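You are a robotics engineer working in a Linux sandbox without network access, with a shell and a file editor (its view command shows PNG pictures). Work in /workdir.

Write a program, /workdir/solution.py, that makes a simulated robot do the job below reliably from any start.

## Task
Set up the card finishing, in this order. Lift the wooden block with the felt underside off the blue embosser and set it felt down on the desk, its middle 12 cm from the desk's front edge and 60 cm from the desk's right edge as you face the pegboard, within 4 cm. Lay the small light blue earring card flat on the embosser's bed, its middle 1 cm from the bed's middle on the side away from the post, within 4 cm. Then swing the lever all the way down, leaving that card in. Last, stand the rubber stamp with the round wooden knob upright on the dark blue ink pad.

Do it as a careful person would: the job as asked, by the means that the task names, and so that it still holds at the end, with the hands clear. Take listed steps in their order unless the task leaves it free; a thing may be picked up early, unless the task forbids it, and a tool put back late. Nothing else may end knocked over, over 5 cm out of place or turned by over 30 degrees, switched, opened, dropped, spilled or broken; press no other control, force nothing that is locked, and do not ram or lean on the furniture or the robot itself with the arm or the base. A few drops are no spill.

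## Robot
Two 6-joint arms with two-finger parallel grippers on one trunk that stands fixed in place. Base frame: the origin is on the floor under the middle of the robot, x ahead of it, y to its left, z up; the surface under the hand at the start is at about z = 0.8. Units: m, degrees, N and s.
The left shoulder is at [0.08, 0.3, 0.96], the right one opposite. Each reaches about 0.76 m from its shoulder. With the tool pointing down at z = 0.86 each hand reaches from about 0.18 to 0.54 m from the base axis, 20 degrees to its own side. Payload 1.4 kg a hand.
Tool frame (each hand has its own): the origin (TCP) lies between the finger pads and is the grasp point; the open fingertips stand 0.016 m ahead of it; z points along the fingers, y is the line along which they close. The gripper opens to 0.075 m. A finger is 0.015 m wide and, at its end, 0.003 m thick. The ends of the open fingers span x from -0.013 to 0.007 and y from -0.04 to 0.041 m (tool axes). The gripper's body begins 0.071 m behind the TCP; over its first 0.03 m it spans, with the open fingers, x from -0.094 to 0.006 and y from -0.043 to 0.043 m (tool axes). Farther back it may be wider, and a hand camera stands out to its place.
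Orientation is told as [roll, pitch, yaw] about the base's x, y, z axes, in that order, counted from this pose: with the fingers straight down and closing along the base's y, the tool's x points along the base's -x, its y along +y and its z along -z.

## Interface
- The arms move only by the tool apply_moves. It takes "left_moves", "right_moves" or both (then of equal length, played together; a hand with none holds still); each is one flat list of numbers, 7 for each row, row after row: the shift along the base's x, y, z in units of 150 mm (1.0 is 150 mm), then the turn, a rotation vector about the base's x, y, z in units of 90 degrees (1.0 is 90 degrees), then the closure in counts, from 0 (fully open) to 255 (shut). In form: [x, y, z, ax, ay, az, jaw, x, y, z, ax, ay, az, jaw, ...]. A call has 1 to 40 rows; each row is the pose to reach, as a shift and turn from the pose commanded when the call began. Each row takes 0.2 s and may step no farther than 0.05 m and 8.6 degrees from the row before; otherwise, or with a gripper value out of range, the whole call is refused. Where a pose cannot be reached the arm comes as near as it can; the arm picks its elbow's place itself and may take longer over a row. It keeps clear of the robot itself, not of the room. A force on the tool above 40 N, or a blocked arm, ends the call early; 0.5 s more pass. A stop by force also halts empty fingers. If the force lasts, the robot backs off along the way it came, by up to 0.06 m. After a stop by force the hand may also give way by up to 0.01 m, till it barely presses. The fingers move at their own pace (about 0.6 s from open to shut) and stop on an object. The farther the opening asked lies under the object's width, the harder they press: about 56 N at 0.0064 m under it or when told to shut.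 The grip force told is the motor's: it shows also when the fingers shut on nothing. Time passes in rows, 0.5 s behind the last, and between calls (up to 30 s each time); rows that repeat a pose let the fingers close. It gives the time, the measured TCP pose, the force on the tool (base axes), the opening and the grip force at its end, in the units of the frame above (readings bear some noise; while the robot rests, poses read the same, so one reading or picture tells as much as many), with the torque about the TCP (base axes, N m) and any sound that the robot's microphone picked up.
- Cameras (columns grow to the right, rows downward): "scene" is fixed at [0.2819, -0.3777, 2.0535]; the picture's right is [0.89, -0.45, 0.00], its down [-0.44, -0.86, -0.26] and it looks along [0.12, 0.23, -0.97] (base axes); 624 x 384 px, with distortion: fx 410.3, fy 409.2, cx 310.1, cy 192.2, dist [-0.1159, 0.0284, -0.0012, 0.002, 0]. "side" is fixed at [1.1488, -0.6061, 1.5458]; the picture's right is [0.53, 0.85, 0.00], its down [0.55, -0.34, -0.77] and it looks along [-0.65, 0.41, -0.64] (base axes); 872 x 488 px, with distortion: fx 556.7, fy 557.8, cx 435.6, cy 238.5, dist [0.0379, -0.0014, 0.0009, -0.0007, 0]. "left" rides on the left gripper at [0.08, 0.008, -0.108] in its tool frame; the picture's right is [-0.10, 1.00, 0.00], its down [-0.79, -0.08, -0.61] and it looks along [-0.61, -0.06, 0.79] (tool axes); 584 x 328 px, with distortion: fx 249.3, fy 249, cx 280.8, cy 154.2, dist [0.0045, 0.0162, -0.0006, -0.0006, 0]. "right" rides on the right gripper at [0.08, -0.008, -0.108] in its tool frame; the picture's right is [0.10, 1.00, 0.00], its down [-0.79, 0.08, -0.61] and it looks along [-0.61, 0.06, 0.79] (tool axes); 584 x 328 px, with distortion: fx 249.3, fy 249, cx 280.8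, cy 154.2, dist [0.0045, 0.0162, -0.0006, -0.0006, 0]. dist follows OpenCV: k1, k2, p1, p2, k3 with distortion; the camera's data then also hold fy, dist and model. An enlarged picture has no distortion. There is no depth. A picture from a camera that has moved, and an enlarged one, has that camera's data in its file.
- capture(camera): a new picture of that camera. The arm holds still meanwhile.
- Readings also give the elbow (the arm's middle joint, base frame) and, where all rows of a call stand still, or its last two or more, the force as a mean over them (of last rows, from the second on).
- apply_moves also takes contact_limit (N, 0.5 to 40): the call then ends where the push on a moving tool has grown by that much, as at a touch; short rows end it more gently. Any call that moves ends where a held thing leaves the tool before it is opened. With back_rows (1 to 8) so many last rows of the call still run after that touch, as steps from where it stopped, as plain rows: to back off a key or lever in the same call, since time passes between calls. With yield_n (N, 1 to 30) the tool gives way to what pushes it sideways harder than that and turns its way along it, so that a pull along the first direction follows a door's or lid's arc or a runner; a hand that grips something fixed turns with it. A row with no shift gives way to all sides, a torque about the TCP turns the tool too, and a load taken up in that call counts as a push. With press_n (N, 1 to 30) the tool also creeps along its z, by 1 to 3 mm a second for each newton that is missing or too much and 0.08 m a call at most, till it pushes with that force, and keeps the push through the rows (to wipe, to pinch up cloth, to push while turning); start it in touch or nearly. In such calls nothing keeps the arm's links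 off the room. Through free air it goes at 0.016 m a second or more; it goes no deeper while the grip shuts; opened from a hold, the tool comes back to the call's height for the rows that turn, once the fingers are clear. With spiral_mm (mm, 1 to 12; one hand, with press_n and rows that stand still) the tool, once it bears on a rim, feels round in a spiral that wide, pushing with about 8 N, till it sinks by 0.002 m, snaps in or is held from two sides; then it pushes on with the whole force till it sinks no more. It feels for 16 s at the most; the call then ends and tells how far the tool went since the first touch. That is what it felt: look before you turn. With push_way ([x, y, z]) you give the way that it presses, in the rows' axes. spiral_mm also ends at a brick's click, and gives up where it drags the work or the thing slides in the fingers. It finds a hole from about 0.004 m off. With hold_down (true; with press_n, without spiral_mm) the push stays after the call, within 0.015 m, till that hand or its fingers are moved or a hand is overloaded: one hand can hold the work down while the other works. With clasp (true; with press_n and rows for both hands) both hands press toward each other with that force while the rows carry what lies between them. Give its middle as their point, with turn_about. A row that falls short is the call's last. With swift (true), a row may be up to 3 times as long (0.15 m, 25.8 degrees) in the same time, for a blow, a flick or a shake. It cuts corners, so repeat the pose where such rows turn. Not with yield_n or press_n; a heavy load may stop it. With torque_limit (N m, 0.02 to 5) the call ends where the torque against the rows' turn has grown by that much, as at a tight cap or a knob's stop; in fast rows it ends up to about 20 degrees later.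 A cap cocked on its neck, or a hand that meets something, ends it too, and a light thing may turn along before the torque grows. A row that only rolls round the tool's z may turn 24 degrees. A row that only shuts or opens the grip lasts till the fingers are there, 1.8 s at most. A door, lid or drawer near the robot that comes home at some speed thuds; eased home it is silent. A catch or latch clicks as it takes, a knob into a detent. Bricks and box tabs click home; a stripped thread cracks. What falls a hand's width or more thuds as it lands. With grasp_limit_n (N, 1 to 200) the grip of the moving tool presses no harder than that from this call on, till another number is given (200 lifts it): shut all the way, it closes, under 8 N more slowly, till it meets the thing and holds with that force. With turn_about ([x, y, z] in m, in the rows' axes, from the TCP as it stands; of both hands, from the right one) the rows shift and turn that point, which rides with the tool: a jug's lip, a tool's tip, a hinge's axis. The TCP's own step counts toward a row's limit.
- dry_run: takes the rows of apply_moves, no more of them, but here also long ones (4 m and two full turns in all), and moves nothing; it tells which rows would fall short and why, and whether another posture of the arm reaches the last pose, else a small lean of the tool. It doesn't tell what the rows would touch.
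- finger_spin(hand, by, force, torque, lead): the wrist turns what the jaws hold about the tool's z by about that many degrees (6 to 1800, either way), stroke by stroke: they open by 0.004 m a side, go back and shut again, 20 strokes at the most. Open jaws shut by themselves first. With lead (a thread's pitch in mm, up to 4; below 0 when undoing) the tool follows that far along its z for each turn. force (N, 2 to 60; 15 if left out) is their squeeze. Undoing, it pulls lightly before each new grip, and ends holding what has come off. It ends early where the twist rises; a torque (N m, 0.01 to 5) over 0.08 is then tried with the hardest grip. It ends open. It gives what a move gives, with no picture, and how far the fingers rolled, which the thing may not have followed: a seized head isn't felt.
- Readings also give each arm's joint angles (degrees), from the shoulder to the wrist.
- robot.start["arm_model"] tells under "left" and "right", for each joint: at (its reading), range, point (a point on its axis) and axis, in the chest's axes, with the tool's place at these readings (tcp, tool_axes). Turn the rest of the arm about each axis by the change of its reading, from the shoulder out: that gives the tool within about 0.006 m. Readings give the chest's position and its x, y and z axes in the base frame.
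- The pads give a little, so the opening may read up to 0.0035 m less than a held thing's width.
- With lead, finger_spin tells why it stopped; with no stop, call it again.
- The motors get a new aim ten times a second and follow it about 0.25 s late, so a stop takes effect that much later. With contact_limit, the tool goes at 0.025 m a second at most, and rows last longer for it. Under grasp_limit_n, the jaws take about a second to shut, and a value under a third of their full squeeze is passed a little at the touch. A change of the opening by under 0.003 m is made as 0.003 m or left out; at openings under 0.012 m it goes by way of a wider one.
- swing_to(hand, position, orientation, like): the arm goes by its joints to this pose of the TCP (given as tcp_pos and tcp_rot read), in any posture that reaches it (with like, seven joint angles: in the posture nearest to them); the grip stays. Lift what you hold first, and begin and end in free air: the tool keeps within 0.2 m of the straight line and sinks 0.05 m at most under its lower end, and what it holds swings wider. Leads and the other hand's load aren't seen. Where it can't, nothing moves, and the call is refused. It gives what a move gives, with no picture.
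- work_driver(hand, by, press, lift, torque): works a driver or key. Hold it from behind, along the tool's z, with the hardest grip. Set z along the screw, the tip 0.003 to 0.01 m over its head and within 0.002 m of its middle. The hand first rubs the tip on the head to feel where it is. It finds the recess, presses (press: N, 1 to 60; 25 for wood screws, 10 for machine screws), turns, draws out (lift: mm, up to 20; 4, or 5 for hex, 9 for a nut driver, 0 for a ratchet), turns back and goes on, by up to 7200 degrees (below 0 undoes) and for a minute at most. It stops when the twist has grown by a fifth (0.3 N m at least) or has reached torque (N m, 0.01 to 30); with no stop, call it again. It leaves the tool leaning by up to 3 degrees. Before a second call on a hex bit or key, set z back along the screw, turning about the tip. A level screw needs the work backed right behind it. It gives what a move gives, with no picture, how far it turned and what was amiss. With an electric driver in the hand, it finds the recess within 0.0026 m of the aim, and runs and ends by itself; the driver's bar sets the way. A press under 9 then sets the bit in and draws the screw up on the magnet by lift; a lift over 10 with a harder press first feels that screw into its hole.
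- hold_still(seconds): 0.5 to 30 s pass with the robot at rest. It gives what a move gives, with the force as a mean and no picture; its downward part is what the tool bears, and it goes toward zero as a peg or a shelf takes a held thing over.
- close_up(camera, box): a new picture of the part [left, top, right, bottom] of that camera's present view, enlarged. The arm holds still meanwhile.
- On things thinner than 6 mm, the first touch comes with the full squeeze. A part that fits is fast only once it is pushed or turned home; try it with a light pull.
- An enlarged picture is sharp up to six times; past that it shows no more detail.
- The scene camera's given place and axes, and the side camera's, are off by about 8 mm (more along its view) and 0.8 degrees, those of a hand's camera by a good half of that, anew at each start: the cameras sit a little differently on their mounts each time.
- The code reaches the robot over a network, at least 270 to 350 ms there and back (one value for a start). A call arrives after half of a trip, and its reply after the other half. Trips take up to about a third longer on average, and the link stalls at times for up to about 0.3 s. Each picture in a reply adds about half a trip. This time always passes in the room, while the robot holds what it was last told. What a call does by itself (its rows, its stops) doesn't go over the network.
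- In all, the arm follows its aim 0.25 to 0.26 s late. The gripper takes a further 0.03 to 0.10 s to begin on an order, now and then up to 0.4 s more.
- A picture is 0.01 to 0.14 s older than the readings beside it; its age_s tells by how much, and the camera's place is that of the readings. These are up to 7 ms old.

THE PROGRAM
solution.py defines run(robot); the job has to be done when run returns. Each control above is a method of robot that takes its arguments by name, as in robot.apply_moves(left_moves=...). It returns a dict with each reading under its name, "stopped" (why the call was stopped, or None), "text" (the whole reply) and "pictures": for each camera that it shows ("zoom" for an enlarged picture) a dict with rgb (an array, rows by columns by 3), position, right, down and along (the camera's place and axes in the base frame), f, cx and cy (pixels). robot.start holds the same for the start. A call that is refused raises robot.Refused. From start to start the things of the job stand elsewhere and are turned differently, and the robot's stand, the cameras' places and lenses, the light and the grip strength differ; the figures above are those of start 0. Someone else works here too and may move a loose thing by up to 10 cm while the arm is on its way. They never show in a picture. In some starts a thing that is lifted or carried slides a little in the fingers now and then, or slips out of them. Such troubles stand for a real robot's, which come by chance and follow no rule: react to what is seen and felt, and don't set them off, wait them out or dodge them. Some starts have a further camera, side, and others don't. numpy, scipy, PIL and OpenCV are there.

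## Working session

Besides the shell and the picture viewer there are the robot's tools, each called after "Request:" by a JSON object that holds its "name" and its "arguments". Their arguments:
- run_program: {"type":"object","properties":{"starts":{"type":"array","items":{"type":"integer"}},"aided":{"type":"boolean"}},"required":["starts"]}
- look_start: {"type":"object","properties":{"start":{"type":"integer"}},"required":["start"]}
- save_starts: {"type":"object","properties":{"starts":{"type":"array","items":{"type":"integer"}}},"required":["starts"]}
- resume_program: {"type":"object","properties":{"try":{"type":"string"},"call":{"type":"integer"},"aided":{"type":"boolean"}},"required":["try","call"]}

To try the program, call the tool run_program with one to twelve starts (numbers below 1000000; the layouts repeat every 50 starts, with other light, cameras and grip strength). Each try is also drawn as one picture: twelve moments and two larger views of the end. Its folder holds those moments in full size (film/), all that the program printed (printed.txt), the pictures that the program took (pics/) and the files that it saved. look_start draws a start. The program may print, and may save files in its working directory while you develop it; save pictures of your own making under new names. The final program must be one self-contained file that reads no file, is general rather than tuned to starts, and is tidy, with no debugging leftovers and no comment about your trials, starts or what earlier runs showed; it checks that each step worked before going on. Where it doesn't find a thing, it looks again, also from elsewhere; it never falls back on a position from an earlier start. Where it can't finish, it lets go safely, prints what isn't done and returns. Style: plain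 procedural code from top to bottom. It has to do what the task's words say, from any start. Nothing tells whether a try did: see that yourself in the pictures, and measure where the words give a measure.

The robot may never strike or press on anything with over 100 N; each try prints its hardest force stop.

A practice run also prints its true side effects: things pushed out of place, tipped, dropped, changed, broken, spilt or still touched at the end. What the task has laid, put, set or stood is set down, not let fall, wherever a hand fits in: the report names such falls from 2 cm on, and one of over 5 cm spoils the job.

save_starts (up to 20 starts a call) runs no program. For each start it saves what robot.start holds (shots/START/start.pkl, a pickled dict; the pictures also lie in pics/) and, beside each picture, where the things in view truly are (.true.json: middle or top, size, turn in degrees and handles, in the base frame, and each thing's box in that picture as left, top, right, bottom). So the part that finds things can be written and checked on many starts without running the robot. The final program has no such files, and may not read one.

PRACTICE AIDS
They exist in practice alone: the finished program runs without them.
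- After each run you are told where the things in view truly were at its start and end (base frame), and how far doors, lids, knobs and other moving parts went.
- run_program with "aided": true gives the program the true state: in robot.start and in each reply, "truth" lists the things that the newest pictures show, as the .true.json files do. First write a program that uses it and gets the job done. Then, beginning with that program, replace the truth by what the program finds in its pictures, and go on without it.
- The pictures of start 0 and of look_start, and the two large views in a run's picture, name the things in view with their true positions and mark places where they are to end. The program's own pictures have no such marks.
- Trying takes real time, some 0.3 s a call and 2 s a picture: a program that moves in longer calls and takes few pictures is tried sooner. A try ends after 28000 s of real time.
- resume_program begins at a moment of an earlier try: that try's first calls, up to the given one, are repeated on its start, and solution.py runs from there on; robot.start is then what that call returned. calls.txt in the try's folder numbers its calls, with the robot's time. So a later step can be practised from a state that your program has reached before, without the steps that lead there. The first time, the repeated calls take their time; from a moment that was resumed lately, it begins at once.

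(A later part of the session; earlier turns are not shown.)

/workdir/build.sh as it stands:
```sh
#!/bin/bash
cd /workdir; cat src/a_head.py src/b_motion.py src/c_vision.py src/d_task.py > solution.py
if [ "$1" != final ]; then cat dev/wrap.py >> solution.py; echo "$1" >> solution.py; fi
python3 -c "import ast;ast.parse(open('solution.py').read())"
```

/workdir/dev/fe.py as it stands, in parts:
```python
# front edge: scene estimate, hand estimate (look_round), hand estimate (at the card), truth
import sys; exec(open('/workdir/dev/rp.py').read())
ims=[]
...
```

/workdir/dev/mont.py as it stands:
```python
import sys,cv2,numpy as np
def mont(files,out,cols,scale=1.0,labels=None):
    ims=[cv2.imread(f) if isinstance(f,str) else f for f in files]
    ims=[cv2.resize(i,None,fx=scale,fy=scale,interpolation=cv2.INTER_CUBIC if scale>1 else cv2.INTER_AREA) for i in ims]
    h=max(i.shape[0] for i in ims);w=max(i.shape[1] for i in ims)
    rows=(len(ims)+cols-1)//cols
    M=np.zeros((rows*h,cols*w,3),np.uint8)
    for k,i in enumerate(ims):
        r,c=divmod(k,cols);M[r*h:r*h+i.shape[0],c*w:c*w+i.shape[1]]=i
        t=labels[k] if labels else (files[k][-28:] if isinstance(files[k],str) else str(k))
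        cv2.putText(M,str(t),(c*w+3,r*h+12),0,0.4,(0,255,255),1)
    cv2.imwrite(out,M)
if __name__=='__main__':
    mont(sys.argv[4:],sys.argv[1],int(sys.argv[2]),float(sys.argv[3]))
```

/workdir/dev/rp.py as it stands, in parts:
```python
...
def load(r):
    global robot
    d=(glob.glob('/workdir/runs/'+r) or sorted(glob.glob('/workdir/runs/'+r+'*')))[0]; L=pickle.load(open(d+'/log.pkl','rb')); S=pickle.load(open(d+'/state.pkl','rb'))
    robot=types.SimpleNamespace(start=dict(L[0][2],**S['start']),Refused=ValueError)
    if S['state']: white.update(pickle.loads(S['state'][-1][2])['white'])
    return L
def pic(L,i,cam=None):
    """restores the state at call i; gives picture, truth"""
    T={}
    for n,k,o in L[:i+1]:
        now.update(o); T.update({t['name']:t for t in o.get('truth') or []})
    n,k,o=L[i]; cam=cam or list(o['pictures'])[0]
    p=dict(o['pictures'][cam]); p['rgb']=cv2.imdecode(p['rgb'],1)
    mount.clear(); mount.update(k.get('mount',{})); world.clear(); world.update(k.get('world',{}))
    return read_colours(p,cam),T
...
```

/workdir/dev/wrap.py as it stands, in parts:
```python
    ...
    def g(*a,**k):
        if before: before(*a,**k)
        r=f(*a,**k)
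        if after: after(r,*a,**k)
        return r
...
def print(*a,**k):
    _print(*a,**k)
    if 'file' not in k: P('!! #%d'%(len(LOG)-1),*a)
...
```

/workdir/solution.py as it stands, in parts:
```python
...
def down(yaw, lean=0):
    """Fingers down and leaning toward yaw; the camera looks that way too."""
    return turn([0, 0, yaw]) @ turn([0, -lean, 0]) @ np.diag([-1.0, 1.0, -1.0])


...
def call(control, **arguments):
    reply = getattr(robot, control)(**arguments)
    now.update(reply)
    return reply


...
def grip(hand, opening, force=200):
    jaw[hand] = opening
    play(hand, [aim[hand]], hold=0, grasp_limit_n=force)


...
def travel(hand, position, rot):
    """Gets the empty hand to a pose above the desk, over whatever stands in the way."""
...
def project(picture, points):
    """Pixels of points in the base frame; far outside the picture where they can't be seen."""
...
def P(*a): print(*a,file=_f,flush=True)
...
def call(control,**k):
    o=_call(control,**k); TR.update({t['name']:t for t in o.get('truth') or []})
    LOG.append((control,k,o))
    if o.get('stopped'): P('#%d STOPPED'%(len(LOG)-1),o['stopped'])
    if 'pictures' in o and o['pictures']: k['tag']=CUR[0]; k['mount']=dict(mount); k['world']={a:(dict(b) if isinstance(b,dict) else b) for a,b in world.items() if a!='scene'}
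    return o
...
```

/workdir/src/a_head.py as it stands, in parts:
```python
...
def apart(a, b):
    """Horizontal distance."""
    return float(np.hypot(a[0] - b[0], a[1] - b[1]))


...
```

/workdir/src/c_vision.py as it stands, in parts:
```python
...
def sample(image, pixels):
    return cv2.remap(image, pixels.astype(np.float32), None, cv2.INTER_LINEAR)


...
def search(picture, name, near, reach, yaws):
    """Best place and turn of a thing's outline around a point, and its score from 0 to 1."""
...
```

View /workdir/dev/m1.png

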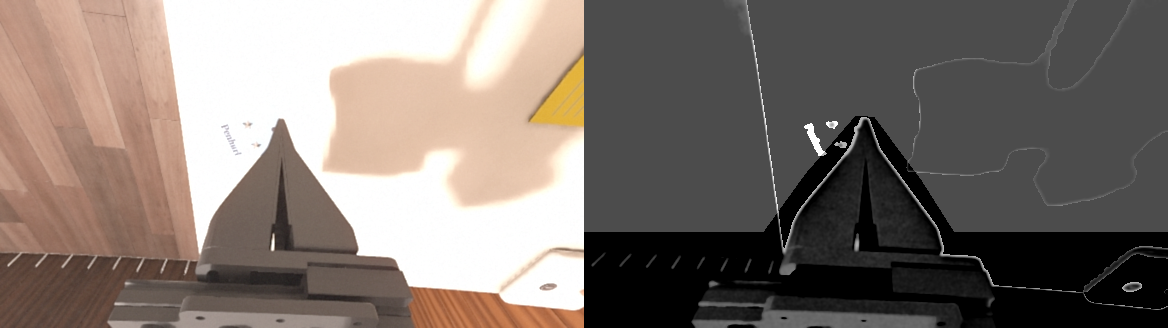

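```bash
cd /workdir && cat dev/raw.py | head -20; python3 - <<'E'
exec(open('/workdir/dev/rp.py').read())
L=load('041_start62'); ims=[]
for i,(n,k,o) in enumerate(L):
    p=(o.get('pictures') or {}).get('right')
    if p is None: continue
    im=cv2.imdecode(p['rgb'],1); g=im.mean(axis=2)
    fing=np.median(g[285:310,250:330])
    f=k.get('found',[(None,None,None)])[0]
    print(i,k.get('tag'),f[0],bool(f[1]),'mean %.0f med %.0f sat %.2f gripper %.0f'%(g.mean(),np.median(g),(im.min(axis=2)>250).mean(),fing))
    if i in (0,24,109,130,131,225,233,235,239): ims.append(cv2.putText(cv2.resize(im[...,::-1].copy(),(438,246)),str(i),(5,18),0,.6,(0,0,255),2))
ims+= [np.zeros_like(ims[0])]*(-len(ims)%3)
cv2.imwrite('dev/m1.png',np.vstack([np.hstack(ims[j:j+3]) for j in range(0,len(ims),3)]))
E
```

```text
import pickle,numpy as np,sys
L=pickle.load(open('runs/%s/log.pkl'%sys.argv[1],'rb')); h=sys.argv[4] if len(sys.argv)>4 else 'right'
def mm(v): return '['+' '.join('%.0f'%(x*1e3) for x in v)+']'
for i in range(int(sys.argv[2]),int(sys.argv[3])+1):
    c,k,o=L[i]
    if h+'_tcp_pos' not in o: print(i,c); continue
    rows=np.array(k.get(h+'_moves',[])).reshape(-1,7); T={t['name']:t for t in o.get('truth') or []}; t=T.get('embosser lever',{})
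    print(i,c[:5],k.get('hand',''),len(rows),mm(rows[-1,:3]*.15) if len(rows) else '',mm(k['position']) if 'position' in k else '','->',mm(o[h+'_tcp_pos']),np.round(o[h+'_tcp_rot']),'q3 %.0f'%o[h+'_joint angles'][3],'F',np.round(o[h+'_contact_force']),t.get('now'),mm(t.get('pivot',[0,0])[:2]),(o.get('stopped') or '')[:20])
0 None None False mean 182 med 222 sat 0.00 gripper 47
12 look_round embosser True mean 152 med 141 sat 0.00 gripper 49
15 look_round None False mean 155 med 156 sat 0.25 gripper 54
18 look_round None False mean 164 med 170 sat 0.30 gripper 57
27 slide_card_near_edge card True mean 185 med 216 sat 0.37 gripper 51
36 slide_card_near_edge card True mean 213 med 253 sat 0.54 gripper 52
45 slide_card_near_edge card True mean 174 med 190 sat 0.37 gripper 58
48 slide_card_near_edge card True mean 191 med 250 sat 0.46 gripper 56
67 slide_card_near_edge card True mean 177 med 198 sat 0.40 gripper 55
70 slide_card_near_edge card True mean 184 med 238 sat 0.41 gripper 54
79 slide_card_near_edge card True mean 171 med 184 sat 0.35 gripper 57
88 move_block block True mean 138 med 135 sat 0.09 gripper 72
90 move_block block True mean 135 med 131 sat 0.07 gripper 67
109 slide_card_near_edge card False mean 173 med 191 sat 0.37 gripper 56
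110 slide_card_near_edge card False mean 175 med 195 sat 0.39 gripper 57
111 slide_card_near_edge card False mean 176 med 198 sat 0.39 gripper 59
122 slide_card_near_edge card True mean 172 med 186 sat 0.35 gripper 55
130 slide_card_over_edge card False mean 162 med 171 sat 0.29 gripper 51
131 slide_card_over_edge card False mean 161 med 168 sat 0.29 gripper 50
132 slide_card_over_edge card False mean 166 med 177 sat 0.30 gripper 53
143 slide_card_near_edge card False mean 174 med 190 sat 0.37 gripper 56
144 slide_card_near_edge card True mean 168 med 178 sat 0.31 gripper 52
152 slide_card_over_edge card False mean 149 med 128 sat 0.31 gripper 54
153 slide_card_over_edge card True mean 146 med 122 sat 0.30 gripper 51
171 slide_card_over_edge card True mean 142 med 114 sat 0.27 gripper 50
186 slide_card_over_edge card False mean 150 med 128 sat 0.30 gripper 56
187 slide_card_over_edge card False mean 145 med 118 sat 0.29 gripper 51
188 slide_card_over_edge card False mean 146 med 120 sat 0.29 gripper 52
199 slide_card_near_edge card False mean 171 med 191 sat 0.31 gripper 56
200 slide_card_near_edge card False mean 167 med 183 sat 0.29 gripper 54
201 slide_card_near_edge card False mean 168 med 186 sat 0.30 gripper 55
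212 slide_card_near_edge card False mean 172 med 192 sat 0.31 gripper 56
213 slide_card_near_edge card False mean 170 med 189 sat 0.30 gripper 55
214 slide_card_near_edge card False mean 167 med 182 sat 0.29 gripper 53
225 slide_card_near_edge card True mean 162 med 173 sat 0.25 gripper 50
233 slide_card_over_edge card False mean 163 med 174 sat 0.29 gripper 52
234 slide_card_over_edge card False mean 164 med 176 sat 0.30 gripper 54
235 slide_card_over_edge card True mean 155 med 157 sat 0.24 gripper 46
239 pinch_card card True mean 161 med 180 sat 0.15 gripper 55
241 pinch_card card True mean 156 med 144 sat 0.12 gripper 50
252 put_card_on_bed embosser True mean 158 med 164 sat 0.14 gripper 45
263 card_on_bed embosser True mean 152 med 143 sat 0.00 gripper 49
```

View /workdir/dev/m1.png

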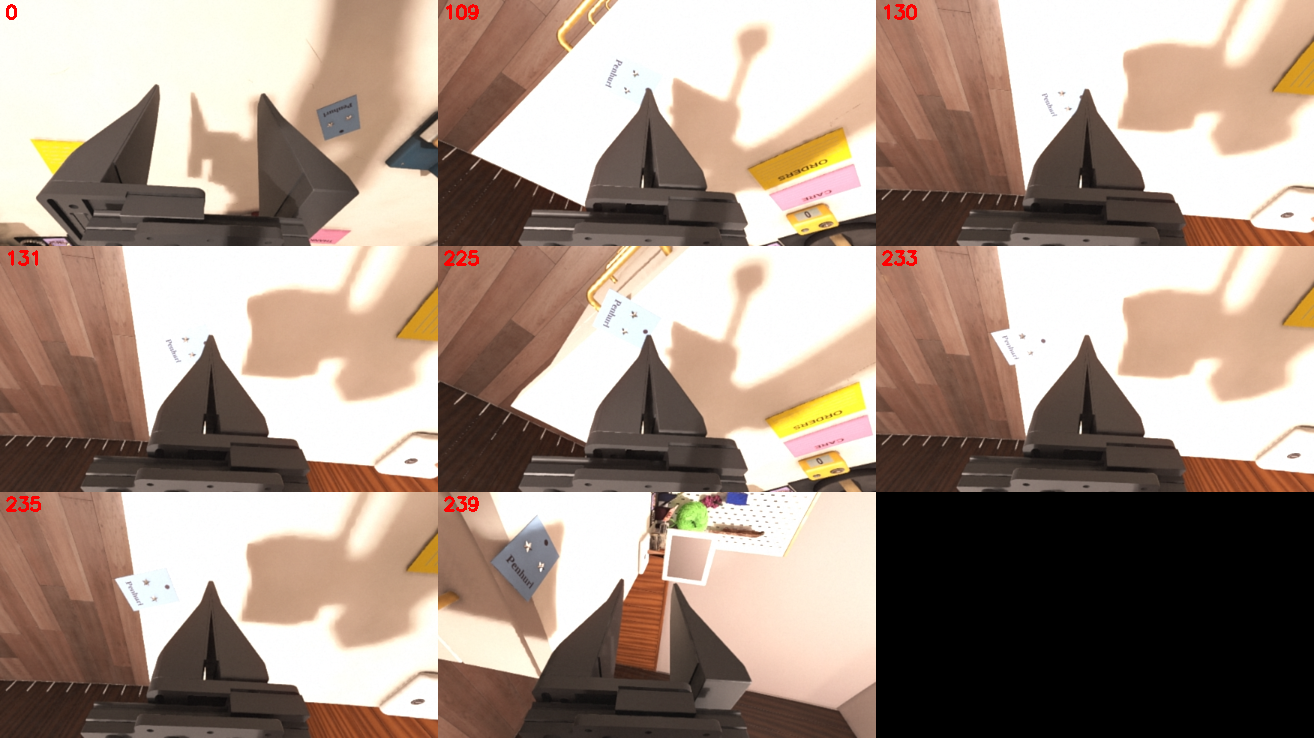

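```bash
cd /workdir && cat dev/res.sh; grep -n "" runs/041_start62/calls.txt | sed -n '126,131p' | cut -c1-110; cat > dev/probe.txt <<'E'
h='right'; c=np.array([.299,-.571,.8]); k=0
def shot(tag):
    global k
    p=call('capture',camera=h)['pictures'][h]; u=project(p,c); im=p['rgb']
    z=call('close_up',camera=h,box=[int(max(0,u[0]-70)),int(max(0,u[1]-50)),int(u[0]+70),int(u[1]+50)])['pictures']['zoom']
    P(tag,u.round(),z['rgb'].shape,[x for x in z if x!='rgb'])
    cv2.imwrite('p_%s.png'%tag,im[...,::-1]); cv2.imwrite('z_%s.png'%tag,z['rgb'][...,::-1])
globals().update(locals())
grip(h,0)
for tag,d,rot in [('a',[.021,.036,.08],down(-90)),('b',[0,0,.08],down(0)),('c',[-.05,0,.08],down(-45)),('d',[-.06,0,.08],down(-90)),('e',[0,0,.08],down(45)),('f',[0,0,.04],down(0,25))]:
    try: travel(h,c+d,rot); shot(tag)
    except RuntimeError as e: P(tag,e)
E
dev/res.sh 041_start62 slide_card_over_edge "exec(open('/workdir/dev/probe.txt').read(),globals())"; tail -1 solution.py
```

```text
#!/bin/bash
# res.sh RUN STEP 'code' : builds a program that resumes RUN_start* at the first start of STEP; prints the call numbers
cd /workdir; ./build.sh "$(cat dev/x.py 2>/dev/null)
RESUME=('$1','$2','''$3''')"
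for d in runs/$1*; do echo "$(basename $d) $(grep -m1 "== $2 " $d/log.txt) offset $(( $(wc -l < $d/calls.txt) - $(python3 -c "import pickle;print(len(pickle.load(open('$d/log.pkl','rb')))-1)") ))"; done
126:126 267.4 s capture
127:127 269.2 s apply_moves
128:128 272.5 s apply_moves
129:129 274.5 s apply_moves
130:130 274.8 s capture
131:131 275.3 s capture
041_start62 == slide_card_over_edge #126 t=267 offset 0
RESUME=('041_start62','slide_card_over_edge','''exec(open('/workdir/dev/probe.txt').read(),globals())''')
```

Request:
{"name": "resume_program", "arguments": {"try": "041_start62", "call": 126, "aided": true}}

```text
start 62: the program ran to its end; ended at 311 s after 25 calls; force stops 0; side effects: none; picture: runs/042_start62/film.png
truly, at the start (base frame, m): felt wiping block middle [0.445, 0.005, 0.829], turned -90.0 degrees; desk front top [0.38, 0.0, 0.8], turned -90.0 degrees; earring card middle [0.457, -0.13, 0.8], turned -55.0 degrees; embosser bed top [0.46, 0.05, 0.812], turned -90.0 degrees; embosser lever middle [0.484, 0.05, 0.88], turned to -0.0 degrees (shut 0.0, open 45.0); rubber stamp middle [0.495, 0.223, 0.839], turned -9.0 degrees; ink pad middle [0.417, 0.31, 0.807], turned 106.0 degrees; red jar lid middle [0.565, 0.29, 0.867], turned -90.0 degrees; red bead jar middle [0.565, 0.29, 0.835], turned -90.0 degrees; blue jar lid middle [0.565, 0.365, 0.867], turned -90.0 degrees; blue bead jar middle [0.565, 0.365, 0.835], turned -90.0 degrees; white jar lid middle [0.565, 0.44, 0.867], turned -90.0 degrees; white bead jar middle [0.565, 0.44, 0.835], turned -90.0 degrees; index card middle [0.565, -0.47, 0.801], turned -90.0 degrees; card embosser middle [0.465, 0.05, 0.821], turned -90.0 degrees; resin pendant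 middle [0.68, 0.29, 0.803], turned 0.0 degrees
truly, at the end (base frame, m): felt wiping block middle [0.368, -0.183, 0.817], turned -90.0 degrees; desk front top [0.38, 0.0, 0.8], turned -90.0 degrees; earring card middle [0.299, -0.571, 0.8], turned -68.0 degrees; embosser bed top [0.46, 0.05, 0.812], turned -90.0 degrees; embosser lever middle [0.484, 0.05, 0.88], turned to -0.0 degrees (shut 0.0, open 45.0); rubber stamp middle [0.495, 0.223, 0.839], turned -9.0 degrees; ink pad middle [0.417, 0.31, 0.807], turned 106.0 degrees; right top drawer middle [0.44, -0.575, 0.672], slid to 0.0 (shut 0.0, open 0.36); index card middle [0.565, -0.47, 0.801], turned -90.0 degrees; index card middle [0.66, -0.47, 0.801], turned -90.0 degrees; right middle drawer middle [0.436, -0.575, 0.473], slid to 0.0 (shut 0.0, open 0.36); mirror light key middle [0.68, -0.742, 0.818], slid to -0.0 (shut 0.0, open 0.002); counter zero key middle [0.74, -0.52, 0.826], slid to -0.0 (shut 0.0, open 0.002); row counter middle [0.74, -0.5, 0.813], turned -90.0 degrees; counter plus key middle [0.74, -0.485, 0.826], slid to -0.0 (shut 0.0, open 0.002); lit make-up mirror middle [0.708, -0.742, 0.875], turned -90.0 degrees
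truly, parts that move: embosser lever turns from 0 (shut) to 45 (open) degrees: -0 at the start, -0 to -0 on the way, -0 at the end; right top drawer slides from 0 (shut) to 360 (open) mm: 0 at the start, 0 to 0 on the way, 0 at the end; wide shallow drawer slides from 0 (shut) to 360 (open) mm: 0 at the start, 0 to 0 on the way, 0 at the end; counter plus key slides from 0 (shut) to 2 (open) mm: -0 at the start, -0 to -0 on the way, -0 at the end; tare key slides from 0 (shut) to 2 (open) mm: -0 at the start, -0 to -0 on the way, -0 at the end; counter zero key slides from 0 (shut) to 2 (open) mm: -0 at the start, -0 to -0 on the way, -0 at the end; right middle drawer slides from 0 (shut) to 360 (open) mm: 0 at the start, 0 to 0 on the way, 0 at the end; mirror light key slides from 0 (shut) to 2 (open) mm: -0 at the start, -0 to -0 on the way, -0 at the end
```

```bash
cd /workdir && grep -v "travel\|grip" runs/042_start62/log.txt | cut -c1-200 | head -8; python3 - <<'E'
import cv2,numpy as np,glob
ims=[]
for t in 'abcdef':
    f='runs/042_start62/p_%s.png'%t
    if not glob.glob(f): continue
    a=cv2.resize(cv2.imread(f),(390,219)); z=cv2.imread(f.replace('p_','z_')); z=cv2.resize(z,(300,219))
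    ims.append(cv2.putText(np.hstack([a,z]),t,(5,18),0,.7,(0,0,255),2))
ims+=[np.zeros_like(ims[0])]*(len(ims)%2)
cv2.imwrite('dev/m1.png',np.vstack([np.hstack(ims[j:j+2]) for j in range(0,len(ims),2)]))
E
```

```text
a [254. 124.] (327, 584, 3) ['position', 'right', 'down', 'along', 'f', 'cx', 'cy', 'age_s']
b [280.  90.] (327, 584, 3) ['position', 'right', 'down', 'along', 'f', 'cx', 'cy', 'age_s']
c [314. 133.] (327, 584, 3) ['position', 'right', 'down', 'along', 'f', 'cx', 'cy', 'age_s']
d [354. 101.] (327, 584, 3) ['position', 'right', 'down', 'along', 'f', 'cx', 'cy', 'age_s']
e [279.  90.] (327, 584, 3) ['position', 'right', 'down', 'along', 'f', 'cx', 'cy', 'age_s']
f [281.  96.] (327, 584, 3) ['position', 'right', 'down', 'along', 'f', 'cx', 'cy', 'age_s']
END t=310 card[299 -571 800] y-68 t0 block[368 -183 817] y-90 t0 pad[417 310 807] y106 t0 stamp[495 223 839] y-9 t0 
```

View /workdir/dev/m1.png

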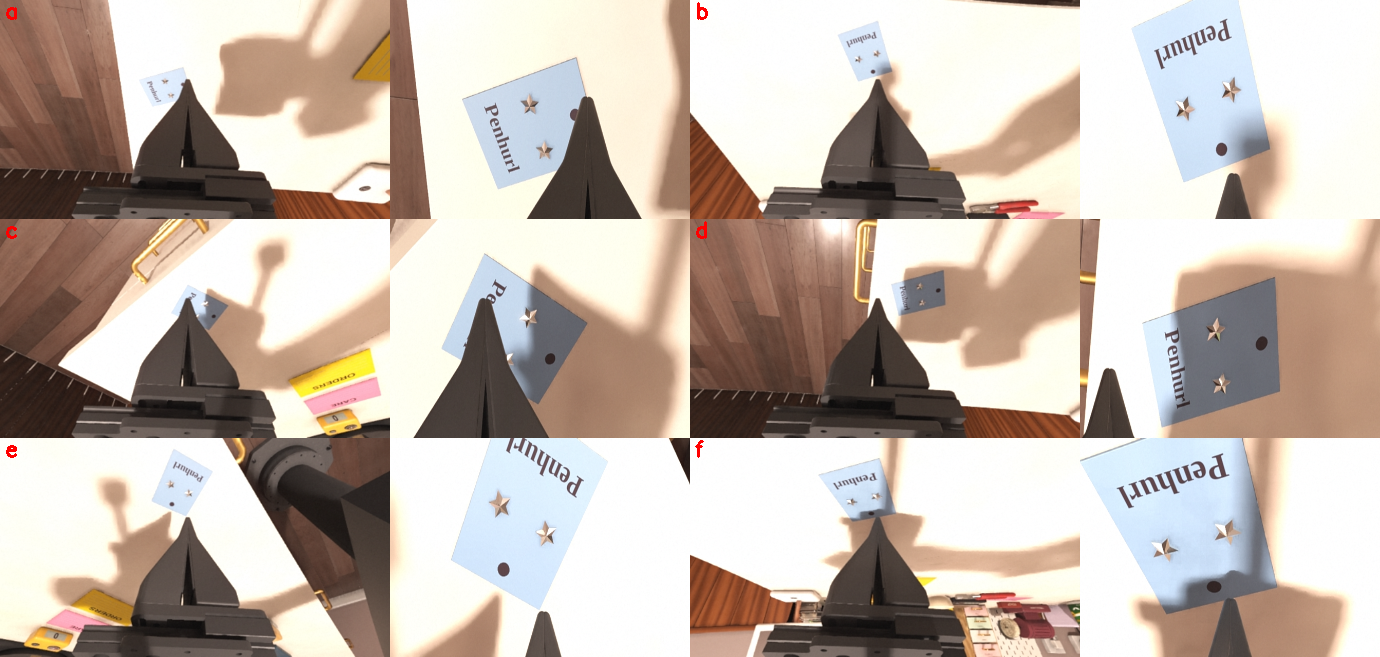

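```bash
cd /workdir && python3 - <<'E'
exec(open('/workdir/dev/rp.py').read())
L=load('042_start62')
prev=None
for i,(n,k,o) in enumerate(L):
    for cam,p in (o.get('pictures') or {}).items():
        im=cv2.imdecode(p['rgb'],1).astype(float)
        if cam=='right': prev=(p,im)
        if cam in('right','zoom') and i:
            pts=np.array([[.299-.017,-.571+.008,.8],[.299-.017,-.571+.012,.8],[.299+.04,-.571+.03,.8]]); u=project(p,pts)
            print(i,cam,'mean %.0f'%im.mean(),'card',np.median(im[(im[...,2]-im[...,0]>25)],axis=0),'gripper',np.median(im[285:310,250:330]) if cam=='right' else '', 'sat %.2f'%(im.min(axis=2)>250).mean(),round(o.get('clock',0),1))
# gain history in several runs: same parked pose of the scene camera
for r in ('041_start62','041_start63','038_start10'):
    L=load(r); print(r,[ (int(o['clock']) if 'clock' in o else 0,int(cv2.imdecode(o['pictures']['scene']['rgb'],1).mean())) for n,k,o in L if 'scene' in (o.get('pictures') or {})])
E
```

```text
4 right mean 149 card [224. 237. 254.] gripper 43.5 sat 0.09 0
5 zoom mean 199 card [199. 214. 232.] gripper  sat 0.03 0
8 right mean 202 card [216. 231. 249.] gripper 43.0 sat 0.24 0
9 zoom mean 238 card [215. 233. 253.] gripper  sat 0.45 0
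12 right mean 157 card [221. 236. 254.] gripper 46.0 sat 0.22 0
13 zoom mean 182 card [200. 218. 237.] gripper  sat 0.00 0
16 right mean 134 card [216. 231. 249.] gripper 42.0 sat 0.03 0
17 zoom mean 178 card [221. 239. 254.] gripper  sat 0.27 0
20 right mean 161 card [218. 233. 251.] gripper 59.5 sat 0.14 0
21 zoom mean 238 card [219. 238. 255.] gripper  sat 0.54 0
24 right mean 192 card [211. 229. 248.] gripper 36.0 sat 0.43 0
25 zoom mean 212 card [211. 232. 254.] gripper  sat 0.38 0
041_start62 [(0, 100), (0, 108), (0, 108), (0, 108), (0, 108), (0, 108), (0, 108), (0, 108), (0, 108), (0, 108), (0, 108), (0, 108), (0, 108), (0, 108), (0, 108), (0, 108), (0, 108), (0, 108), (0, 108), (0, 108)]
041_start63 [(0, 116), (0, 124), (0, 124), (0, 124), (0, 124), (0, 124), (0, 124), (0, 124), (0, 124), (0, 124), (0, 124), (0, 124), (0, 124), (0, 124), (0, 124), (0, 124)]
038_start10 [(0, 96), (0, 101), (0, 101), (0, 101), (0, 101), (0, 101), (0, 101), (0, 101), (0, 101), (0, 101), (0, 101), (0, 101), (0, 101), (0, 101)]
```

```bash
cd /workdir && cat > dev/probe.txt <<'E'
h='right'; c=np.array([.299,-.571,.8])
def val(p):
    u=project(p,np.array([[.283,-.563,.8],[.305,-.552,.8],[.285,-.59,.8],[.225,-.571,.8]]))
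    im=cv2.GaussianBlur(p['rgb'].astype(np.float32),(0,0),2*p['f']/250)[...,0]
    return sample(im,u[None])[0].round().astype(int)
grip(h,0)
travel(h,c+[.021,.036,.08],down(-90))
out=[]
for i in range(16):
    p=call('capture',camera=h)['pictures'][h]; out.append(val(p)[[1,3]].tolist())
P('full',out); out=[]
for i in range(8):
    z=call('close_up',camera=h,box=[150,60,360,178])['pictures']['zoom']; out.append(val(z)[[1,3]].tolist())
P('zoom',out); out=[]
for i in range(8):
    z=call('close_up',camera=h,box=[215,95,305,145])['pictures']['zoom']; out.append(val(z)[[1]].tolist())
P('zoom small',out); out=[]
for i in range(8):
    p=call('capture',camera=h)['pictures'][h]; out.append(val(p)[[1,3]].tolist())
P('full',out)
E
```

```text
(no output)
```

Request:
{"name": "resume_program", "arguments": {"try": "041_start62", "call": 126, "aided": true}}

```text
start 62: the program ran to its end; ended at 292 s after 43 calls; force stops 0; side effects: none; picture: runs/043_start62/film.png
truly, at the start (base frame, m): felt wiping block middle [0.445, 0.005, 0.829], turned -90.0 degrees; desk front top [0.38, 0.0, 0.8], turned -90.0 degrees; earring card middle [0.457, -0.13, 0.8], turned -55.0 degrees; embosser bed top [0.46, 0.05, 0.812], turned -90.0 degrees; embosser lever middle [0.484, 0.05, 0.88], turned to -0.0 degrees (shut 0.0, open 45.0); rubber stamp middle [0.495, 0.223, 0.839], turned -9.0 degrees; ink pad middle [0.417, 0.31, 0.807], turned 106.0 degrees; red jar lid middle [0.565, 0.29, 0.867], turned -90.0 degrees; red bead jar middle [0.565, 0.29, 0.835], turned -90.0 degrees; blue jar lid middle [0.565, 0.365, 0.867], turned -90.0 degrees; blue bead jar middle [0.565, 0.365, 0.835], turned -90.0 degrees; white jar lid middle [0.565, 0.44,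 0.867], turned -90.0 degrees; white bead jar middle [0.565, 0.44, 0.835], turned -90.0 degrees; index card middle [0.565, -0.47, 0.801], turned -90.0 degrees; card embosser middle [0.465, 0.05, 0.821], turned -90.0 degrees; resin pendant middle [0.68, 0.29, 0.803], turned 0.0 degrees
truly, at the end (base frame, m): felt wiping block middle [0.368, -0.183, 0.817], turned -90.0 degrees; desk front top [0.38, 0.0, 0.8], turned -90.0 degrees; earring card middle [0.299, -0.571, 0.8], turned -68.0 degrees; embosser bed top [0.46, 0.05, 0.812], turned -90.0 degrees; embosser lever middle [0.484, 0.05, 0.88], turned to -0.0 degrees (shut 0.0, open 45.0); rubber stamp middle [0.495, 0.223, 0.839], turned -9.0 degrees; ink pad middle [0.417, 0.31, 0.807], turned 106.0 degrees; right top drawer middle [0.44, -0.575, 0.672], slid to 0.0 (shut 0.0, open 0.36); index card middle [0.565, -0.47, 0.801], turned -90.0 degrees; index card middle [0.66, -0.47, 0.801], turned -90.0 degrees; counter zero key middle [0.74, -0.52, 0.826], slid to -0.0 (shut 0.0, open 0.002); mirror light key middle [0.68, -0.742, 0.818], slid to -0.0 (shut 0.0, open 0.002); counter plus key middle [0.74, -0.485, 0.826], slid to -0.0 (shut 0.0, open 0.002); row counter middle [0.74, -0.5, 0.813], turned -90.0 degrees; right middle drawer middle [0.436, -0.575, 0.473], slid to 0.0 (shut 0.0, open 0.36); mirror head middle [0.708, -0.742, 0.952], turned to 0.0 degrees (shut 0.0, open 35.0)
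truly, parts that move: embosser lever turns from 0 (shut) to 45 (open) degrees: -0 at the start, -0 to -0 on the way, -0 at the end; right top drawer slides from 0 (shut) to 360 (open) mm: 0 at the start, 0 to 0 on the way, 0 at the end; counter zero key slides from 0 (shut) to 2 (open) mm: -0 at the start, -0 to -0 on the way, -0 at the end; mirror light key slides from 0 (shut) to 2 (open) mm: -0 at the start, -0 to -0 on the way, -0 at the end; counter plus key slides from 0 (shut) to 2 (open) mm: -0 at the start, -0 to -0 on the way, -0 at the end; right middle drawer slides from 0 (shut) to 360 (open) mm: 0 at the start, 0 to 0 on the way, 0 at the end; mirror head turns from 0 (shut) to 35 (open) degrees: 0 at the start, 0 to 0 on the way, 0 at the end
```

```bash
cd /workdir && grep -E "^(full|zoom)" runs/043_start62/log.txt
```

```text
full [[240, 163], [255, 181], [254, 194], [248, 171], [247, 170], [255, 181], [254, 189], [255, 186], [251, 175], [248, 171], [255, 179], [242, 165], [246, 169], [255, 188], [244, 168], [254, 178]]
zoom [[227, 143], [218, 135], [230, 146], [230, 145], [222, 139], [235, 151], [229, 145], [218, 135]]
zoom small [[227], [216], [233], [224], [216], [221], [229], [222]]
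full [[254, 187], [254, 197], [254, 179], [240, 163], [254, 190], [250, 172], [252, 177], [252, 176]]
```

```bash
cd /workdir && python3 - <<'E'
exec(open('/workdir/dev/rp.py').read())
L=load('043_start62')
P=[p for n,k,o in L[1:] for p in (o.get('pictures') or {}).values()]
for p in (P[0],P[16]): print({a:np.round(b,3) if a!='model' else b for a,b in p.items() if a!='rgb'})
S=[];H=[]
for d in sorted(glob.glob('runs/03[5-9]*')+glob.glob('runs/04[01]*')):
    r=d.split('/')[-1]
    try: L=load(r)
    except: continue
    T={}; s=[];h=[]
    for n,k,o in L:
        T.update({t['name']:t for t in o.get('truth') or []})
        for cam,p in (o.get('pictures') or {}).items():
            if 'earring card' not in T or T['earring card']['centre'][2]>.803 or n=='start' or cam=='left': continue
            f=[x for x in k.get('found',[]) if x[0]=='card' and x[1]]
            if not f: continue
            q=dict(p); at=f[0][1]['at']-(k['world']['shift'] if cam=='scene' else 0)
            im=cv2.imdecode(p['rgb'],1); u=project(q,at+np.random.uniform(-.015,.015,(40,3))*[1,1,0])
            (s if cam=='scene' else h).append(np.percentile(sample(im,u[None])[0,:,0],70))
    if s and h: S.append((int(max(s)),r[4:])); H.append((int(max(h)),r[4:]))
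print('scene',sorted(S)[::-1][:8]); print('hand',sorted(H)[::-1][:12],len(H))
E
```

```text
{'position': array([ 0.309, -0.456,  0.99 ]), 'right': array([0.995, 0.103, 0.004]), 'down': array([ 0.079, -0.785,  0.615]), 'along': array([ 0.067, -0.611, -0.789]), 'f': np.float64(249.3), 'cx': np.float64(280.8), 'cy': np.float64(154.2), 'fy': np.float64(249.0), 'dist': array([ 0.004,  0.016, -0.001, -0.001,  0.   ]), 'model': 'radial', 'age_s': np.float64(0.096)}
{'position': array([ 0.309, -0.455,  0.99 ]), 'right': array([0.995, 0.104, 0.004]), 'down': array([ 0.079, -0.785,  0.615]), 'along': array([ 0.067, -0.611, -0.789]), 'f': np.float64(691.3), 'cx': np.float64(362.7), 'cy': np.float64(261.0), 'age_s': np.float64(0.093)}
scene [(203, 'start33'), (197, 'start32'), (195, 'start32'), (192, 'start8'), (192, 'start66'), (191, 'start80'), (190, 'start8'), (185, 'start50')]
hand [(255, 'start8'), (255, 'start8'), (255, 'start50'), (255, 'start32'), (255, 'start29'), (255, 'start29'), (255, 'start26'), (255, 'start26'), (255, 'start25'), (255, 'start25'), (255, 'start18'), (255, 'start15')] 58
```

```bash
cd /workdir && python3 - <<'E'
import glob,re,numpy as np
n=0
for d in sorted(glob.glob('runs/03[7-9]*')+glob.glob('runs/04[01]*')):
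    tag=''
    for l in open(d+'/log.txt'):
        if l.startswith('=='): tag=l.split()[1]
        m=re.search(r'right sees card .* a(\S+) v(\S+) err \[(\S+) (\S+) (\S+)\] yaw (\S+)',l)
        if m:
            n+=1; a,v,x,y,z,w=map(float,m.groups())
            if a<.8 or np.hypot(x,y)>16 or abs(w)>9: print(d[5:],tag,l.strip()[:110])
print(n)
E
```

```text
037_start1 slide_card_near_edge #91 right sees card [431 -284 797] y43 tilt 2 4 a0.81 v0.67 err [1 -5 -3] yaw 14
037_start25 slide_card_over_edge #81 right sees card [374 -604 782] y37 tilt 4 -11 a0.75 v0.98 err [-25 -31 -18] yaw 87
037_start25 pinch_card #126 right sees card [342 -593 812] y-52 tilt -1 -0 a1.00 v1.00 err [-12 -14 12] yaw -0
037_start25 pinch_card #128 right sees card [343 -596 810] y-52 tilt -1 0 a0.98 v1.00 err [-11 -17 10] yaw -0
038_start18 pinch_card #117 right sees card [268 -586 804] y6 tilt 2 1 a1.00 v1.00 err [16 2 4] yaw 0
038_start22 slide_card_near_edge #69 right sees card [333 -479 798] y-11 tilt 4 3 a1.00 v0.67 err [14 12 -2] yaw -2
038_start22 slide_card_near_edge #81 right sees card [290 -580 797] y-15 tilt 2 3 a1.00 v1.00 err [10 15 -3] yaw -2
038_start22 slide_card_near_edge #112 right sees card [292 -579 798] y-15 tilt 2 3 a0.98 v1.00 err [12 16 -2] yaw -2
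038_start22 slide_card_over_edge #120 right sees card [290 -579 798] y-14 tilt 2 2 a1.00 v1.00 err [10 16 -2] yaw -1
038_start22 slide_card_over_edge #135 right sees card [259 -583 798] y-15 tilt 3 3 a0.98 v1.00 err [10 16 -2] yaw -1
038_start22 pinch_card #139 right sees card [275 -594 801] y-14 tilt 7 1 a0.98 v1.00 err [26 5 1] yaw -0
038_start22 pinch_card #141 right sees card [278 -592 800] y-14 tilt 6 2 a0.97 v1.00 err [29 7 -0] yaw 0
039_start31 slide_card_over_edge #108 right sees card [328 -612 789] y69 tilt 8 -4 a0.89 v0.83 err [-22 -36 -11] yaw -89
039_start36 slide_card_near_edge #46 right sees card [287 -565 798] y58 tilt -3 -1 a0.97 v1.00 err [-8 -22 -2] yaw 1
039_start36 slide_card_near_edge #49 right sees card [290 -564 799] y59 tilt -2 -1 a0.98 v0.89 err [-5 -21 -1] yaw 2
039_start36 slide_card_near_edge #59 right sees card [293 -588 799] y58 tilt -3 -1 a1.00 v1.00 err [-7 -22 -1] yaw 1
039_start36 slide_card_near_edge #90 right sees card [296 -586 801] y59 tilt -3 -2 a1.00 v0.73 err [-4 -20 1] yaw 2
039_start36 slide_card_over_edge #98 right sees card [299 -587 802] y58 tilt -2 0 a0.97 v0.50 err [-1 -21 2] yaw 1
039_start36 slide_card_over_edge #112 right sees card [254 -584 799] y57 tilt -4 0 a0.95 v1.00 err [-4 -20 -1] yaw 1
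039_start36 slide_card_over_edge #127 right sees card [251 -584 798] y57 tilt -4 0 a0.97 v1.00 err [-3 -20 -2] yaw 1
039_start36 pinch_card #131 right sees card [237 -578 796] y57 tilt -5 3 a1.00 v1.00 err [-17 -14 -4] yaw 1
039_start36 pinch_card #133 right sees card [236 -580 795] y57 tilt -5 3 a1.00 v0.98 err [-18 -16 -5] yaw 1
040_start52 pinch_card #130 right sees card [317 -588 795] y13 tilt 2 3 a1.00 v1.00 err [15 8 -5] yaw 1
040_start52 pinch_card #132 right sees card [319 -588 794] y13 tilt 2 3 a0.97 v1.00 err [17 8 -6] yaw 1
040_start59 pinch_card #102 right sees card [321 -587 797] y78 tilt 2 4 a1.00 v1.00 err [22 9 -3] yaw 1
040_start59 pinch_card #104 right sees card [320 -586 796] y78 tilt 3 4 a0.98 v1.00 err [21 10 -4] yaw 1
041_start62 slide_card_near_edge #45 right sees card [319 -545 775] y22 tilt -3 4 a0.67 v1.00 err [14 -4 -25] yaw -1
041_start62 slide_card_near_edge #67 right sees card [324 -561 780] y29 tilt 2 6 a0.61 v0.80 err [20 -21 -20] yaw 6
041_start62 slide_card_near_edge #79 right sees card [311 -576 775] y21 tilt -4 4 a0.61 v1.00 err [12 -5 -25] yaw -1
041_start62 slide_card_near_edge #122 right sees card [306 -581 799] y22 tilt 0 1 a0.73 v0.75 err [7 -10 -1] yaw 0
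041_start62 slide_card_over_edge #153 right sees card [296 -597 792] y26 tilt 1 -3 a0.63 v0.72 err [-3 -26 -8] yaw 4
041_start70 slide_card_over_edge #156 right sees card [253 -575 798] y-92 tilt 2 3 a0.98 v1.00 err [8 15 -2] yaw -4
041_start70 pinch_card #160 right sees card [265 -585 802] y90 tilt 7 2 a1.00 v1.00 err [20 5 2] yaw -2
041_start70 pinch_card #162 right sees card [265 -585 801] y91 tilt 7 2 a1.00 v1.00 err [20 5 1] yaw -1
519
```

```bash
cd /workdir && python3 - <<'E'
exec(open('/workdir/dev/rp.py').read())
out=[]
for d in sorted(glob.glob('runs/03[7-9]*')+glob.glob('runs/04[01]*')):
    r=d.split('/')[-1]; L=load(r)
    k=[k for n,k,o in L if k.get('camera')=='scene' and k.get('found')][-1]
    F={n:f for n,f,_ in k['found']}
    s,p=F.get('stamp'),F.get('pad')
    out.append('%s:%s'%(r[9:], '%.0f(%.2f)'%(apart(s['at'],p['at'])*1e3,s['agree']) if s and p else 'stamp %s pad %s'%(bool(s),bool(p))))
print(*out)
E
```

```text
0:9(0.84) 1:8(1.00) 25:12(1.00) 26:11(1.00) 29:stamp True pad False 32:14(0.87) 35:13(0.88) 8:8(0.93) 10:14(1.00) 13:2(0.93) 14:stamp True pad False 15:7(0.96) 17:7(1.00) 18:8(0.82) 19:12(0.96) 22:2(1.00) 23:6(1.00) 24:stamp True pad False 27:8(1.00) 28:4(1.00) 30:4(0.92) 31:4(1.00) 33:9(0.93) 34:5(0.98) 36:11(1.00) 37:2(0.89) 38:4(0.93) 60:6(0.98) 50:5(0.91) 52:9(0.95) 53:9(0.89) 55:1(0.87) 56:1(1.00) 57:4(1.00) 58:10(1.00) 59:12(0.93) 61:3(0.97) 80:8(0.98) 103:10(0.91) 62:4(0.99) 63:13(1.00) 64:5(1.00) 65:9(0.98) 66:4(1.00) 67:29(1.00) 68:7(0.87) 69:6(1.00) 70:2(0.99)
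```

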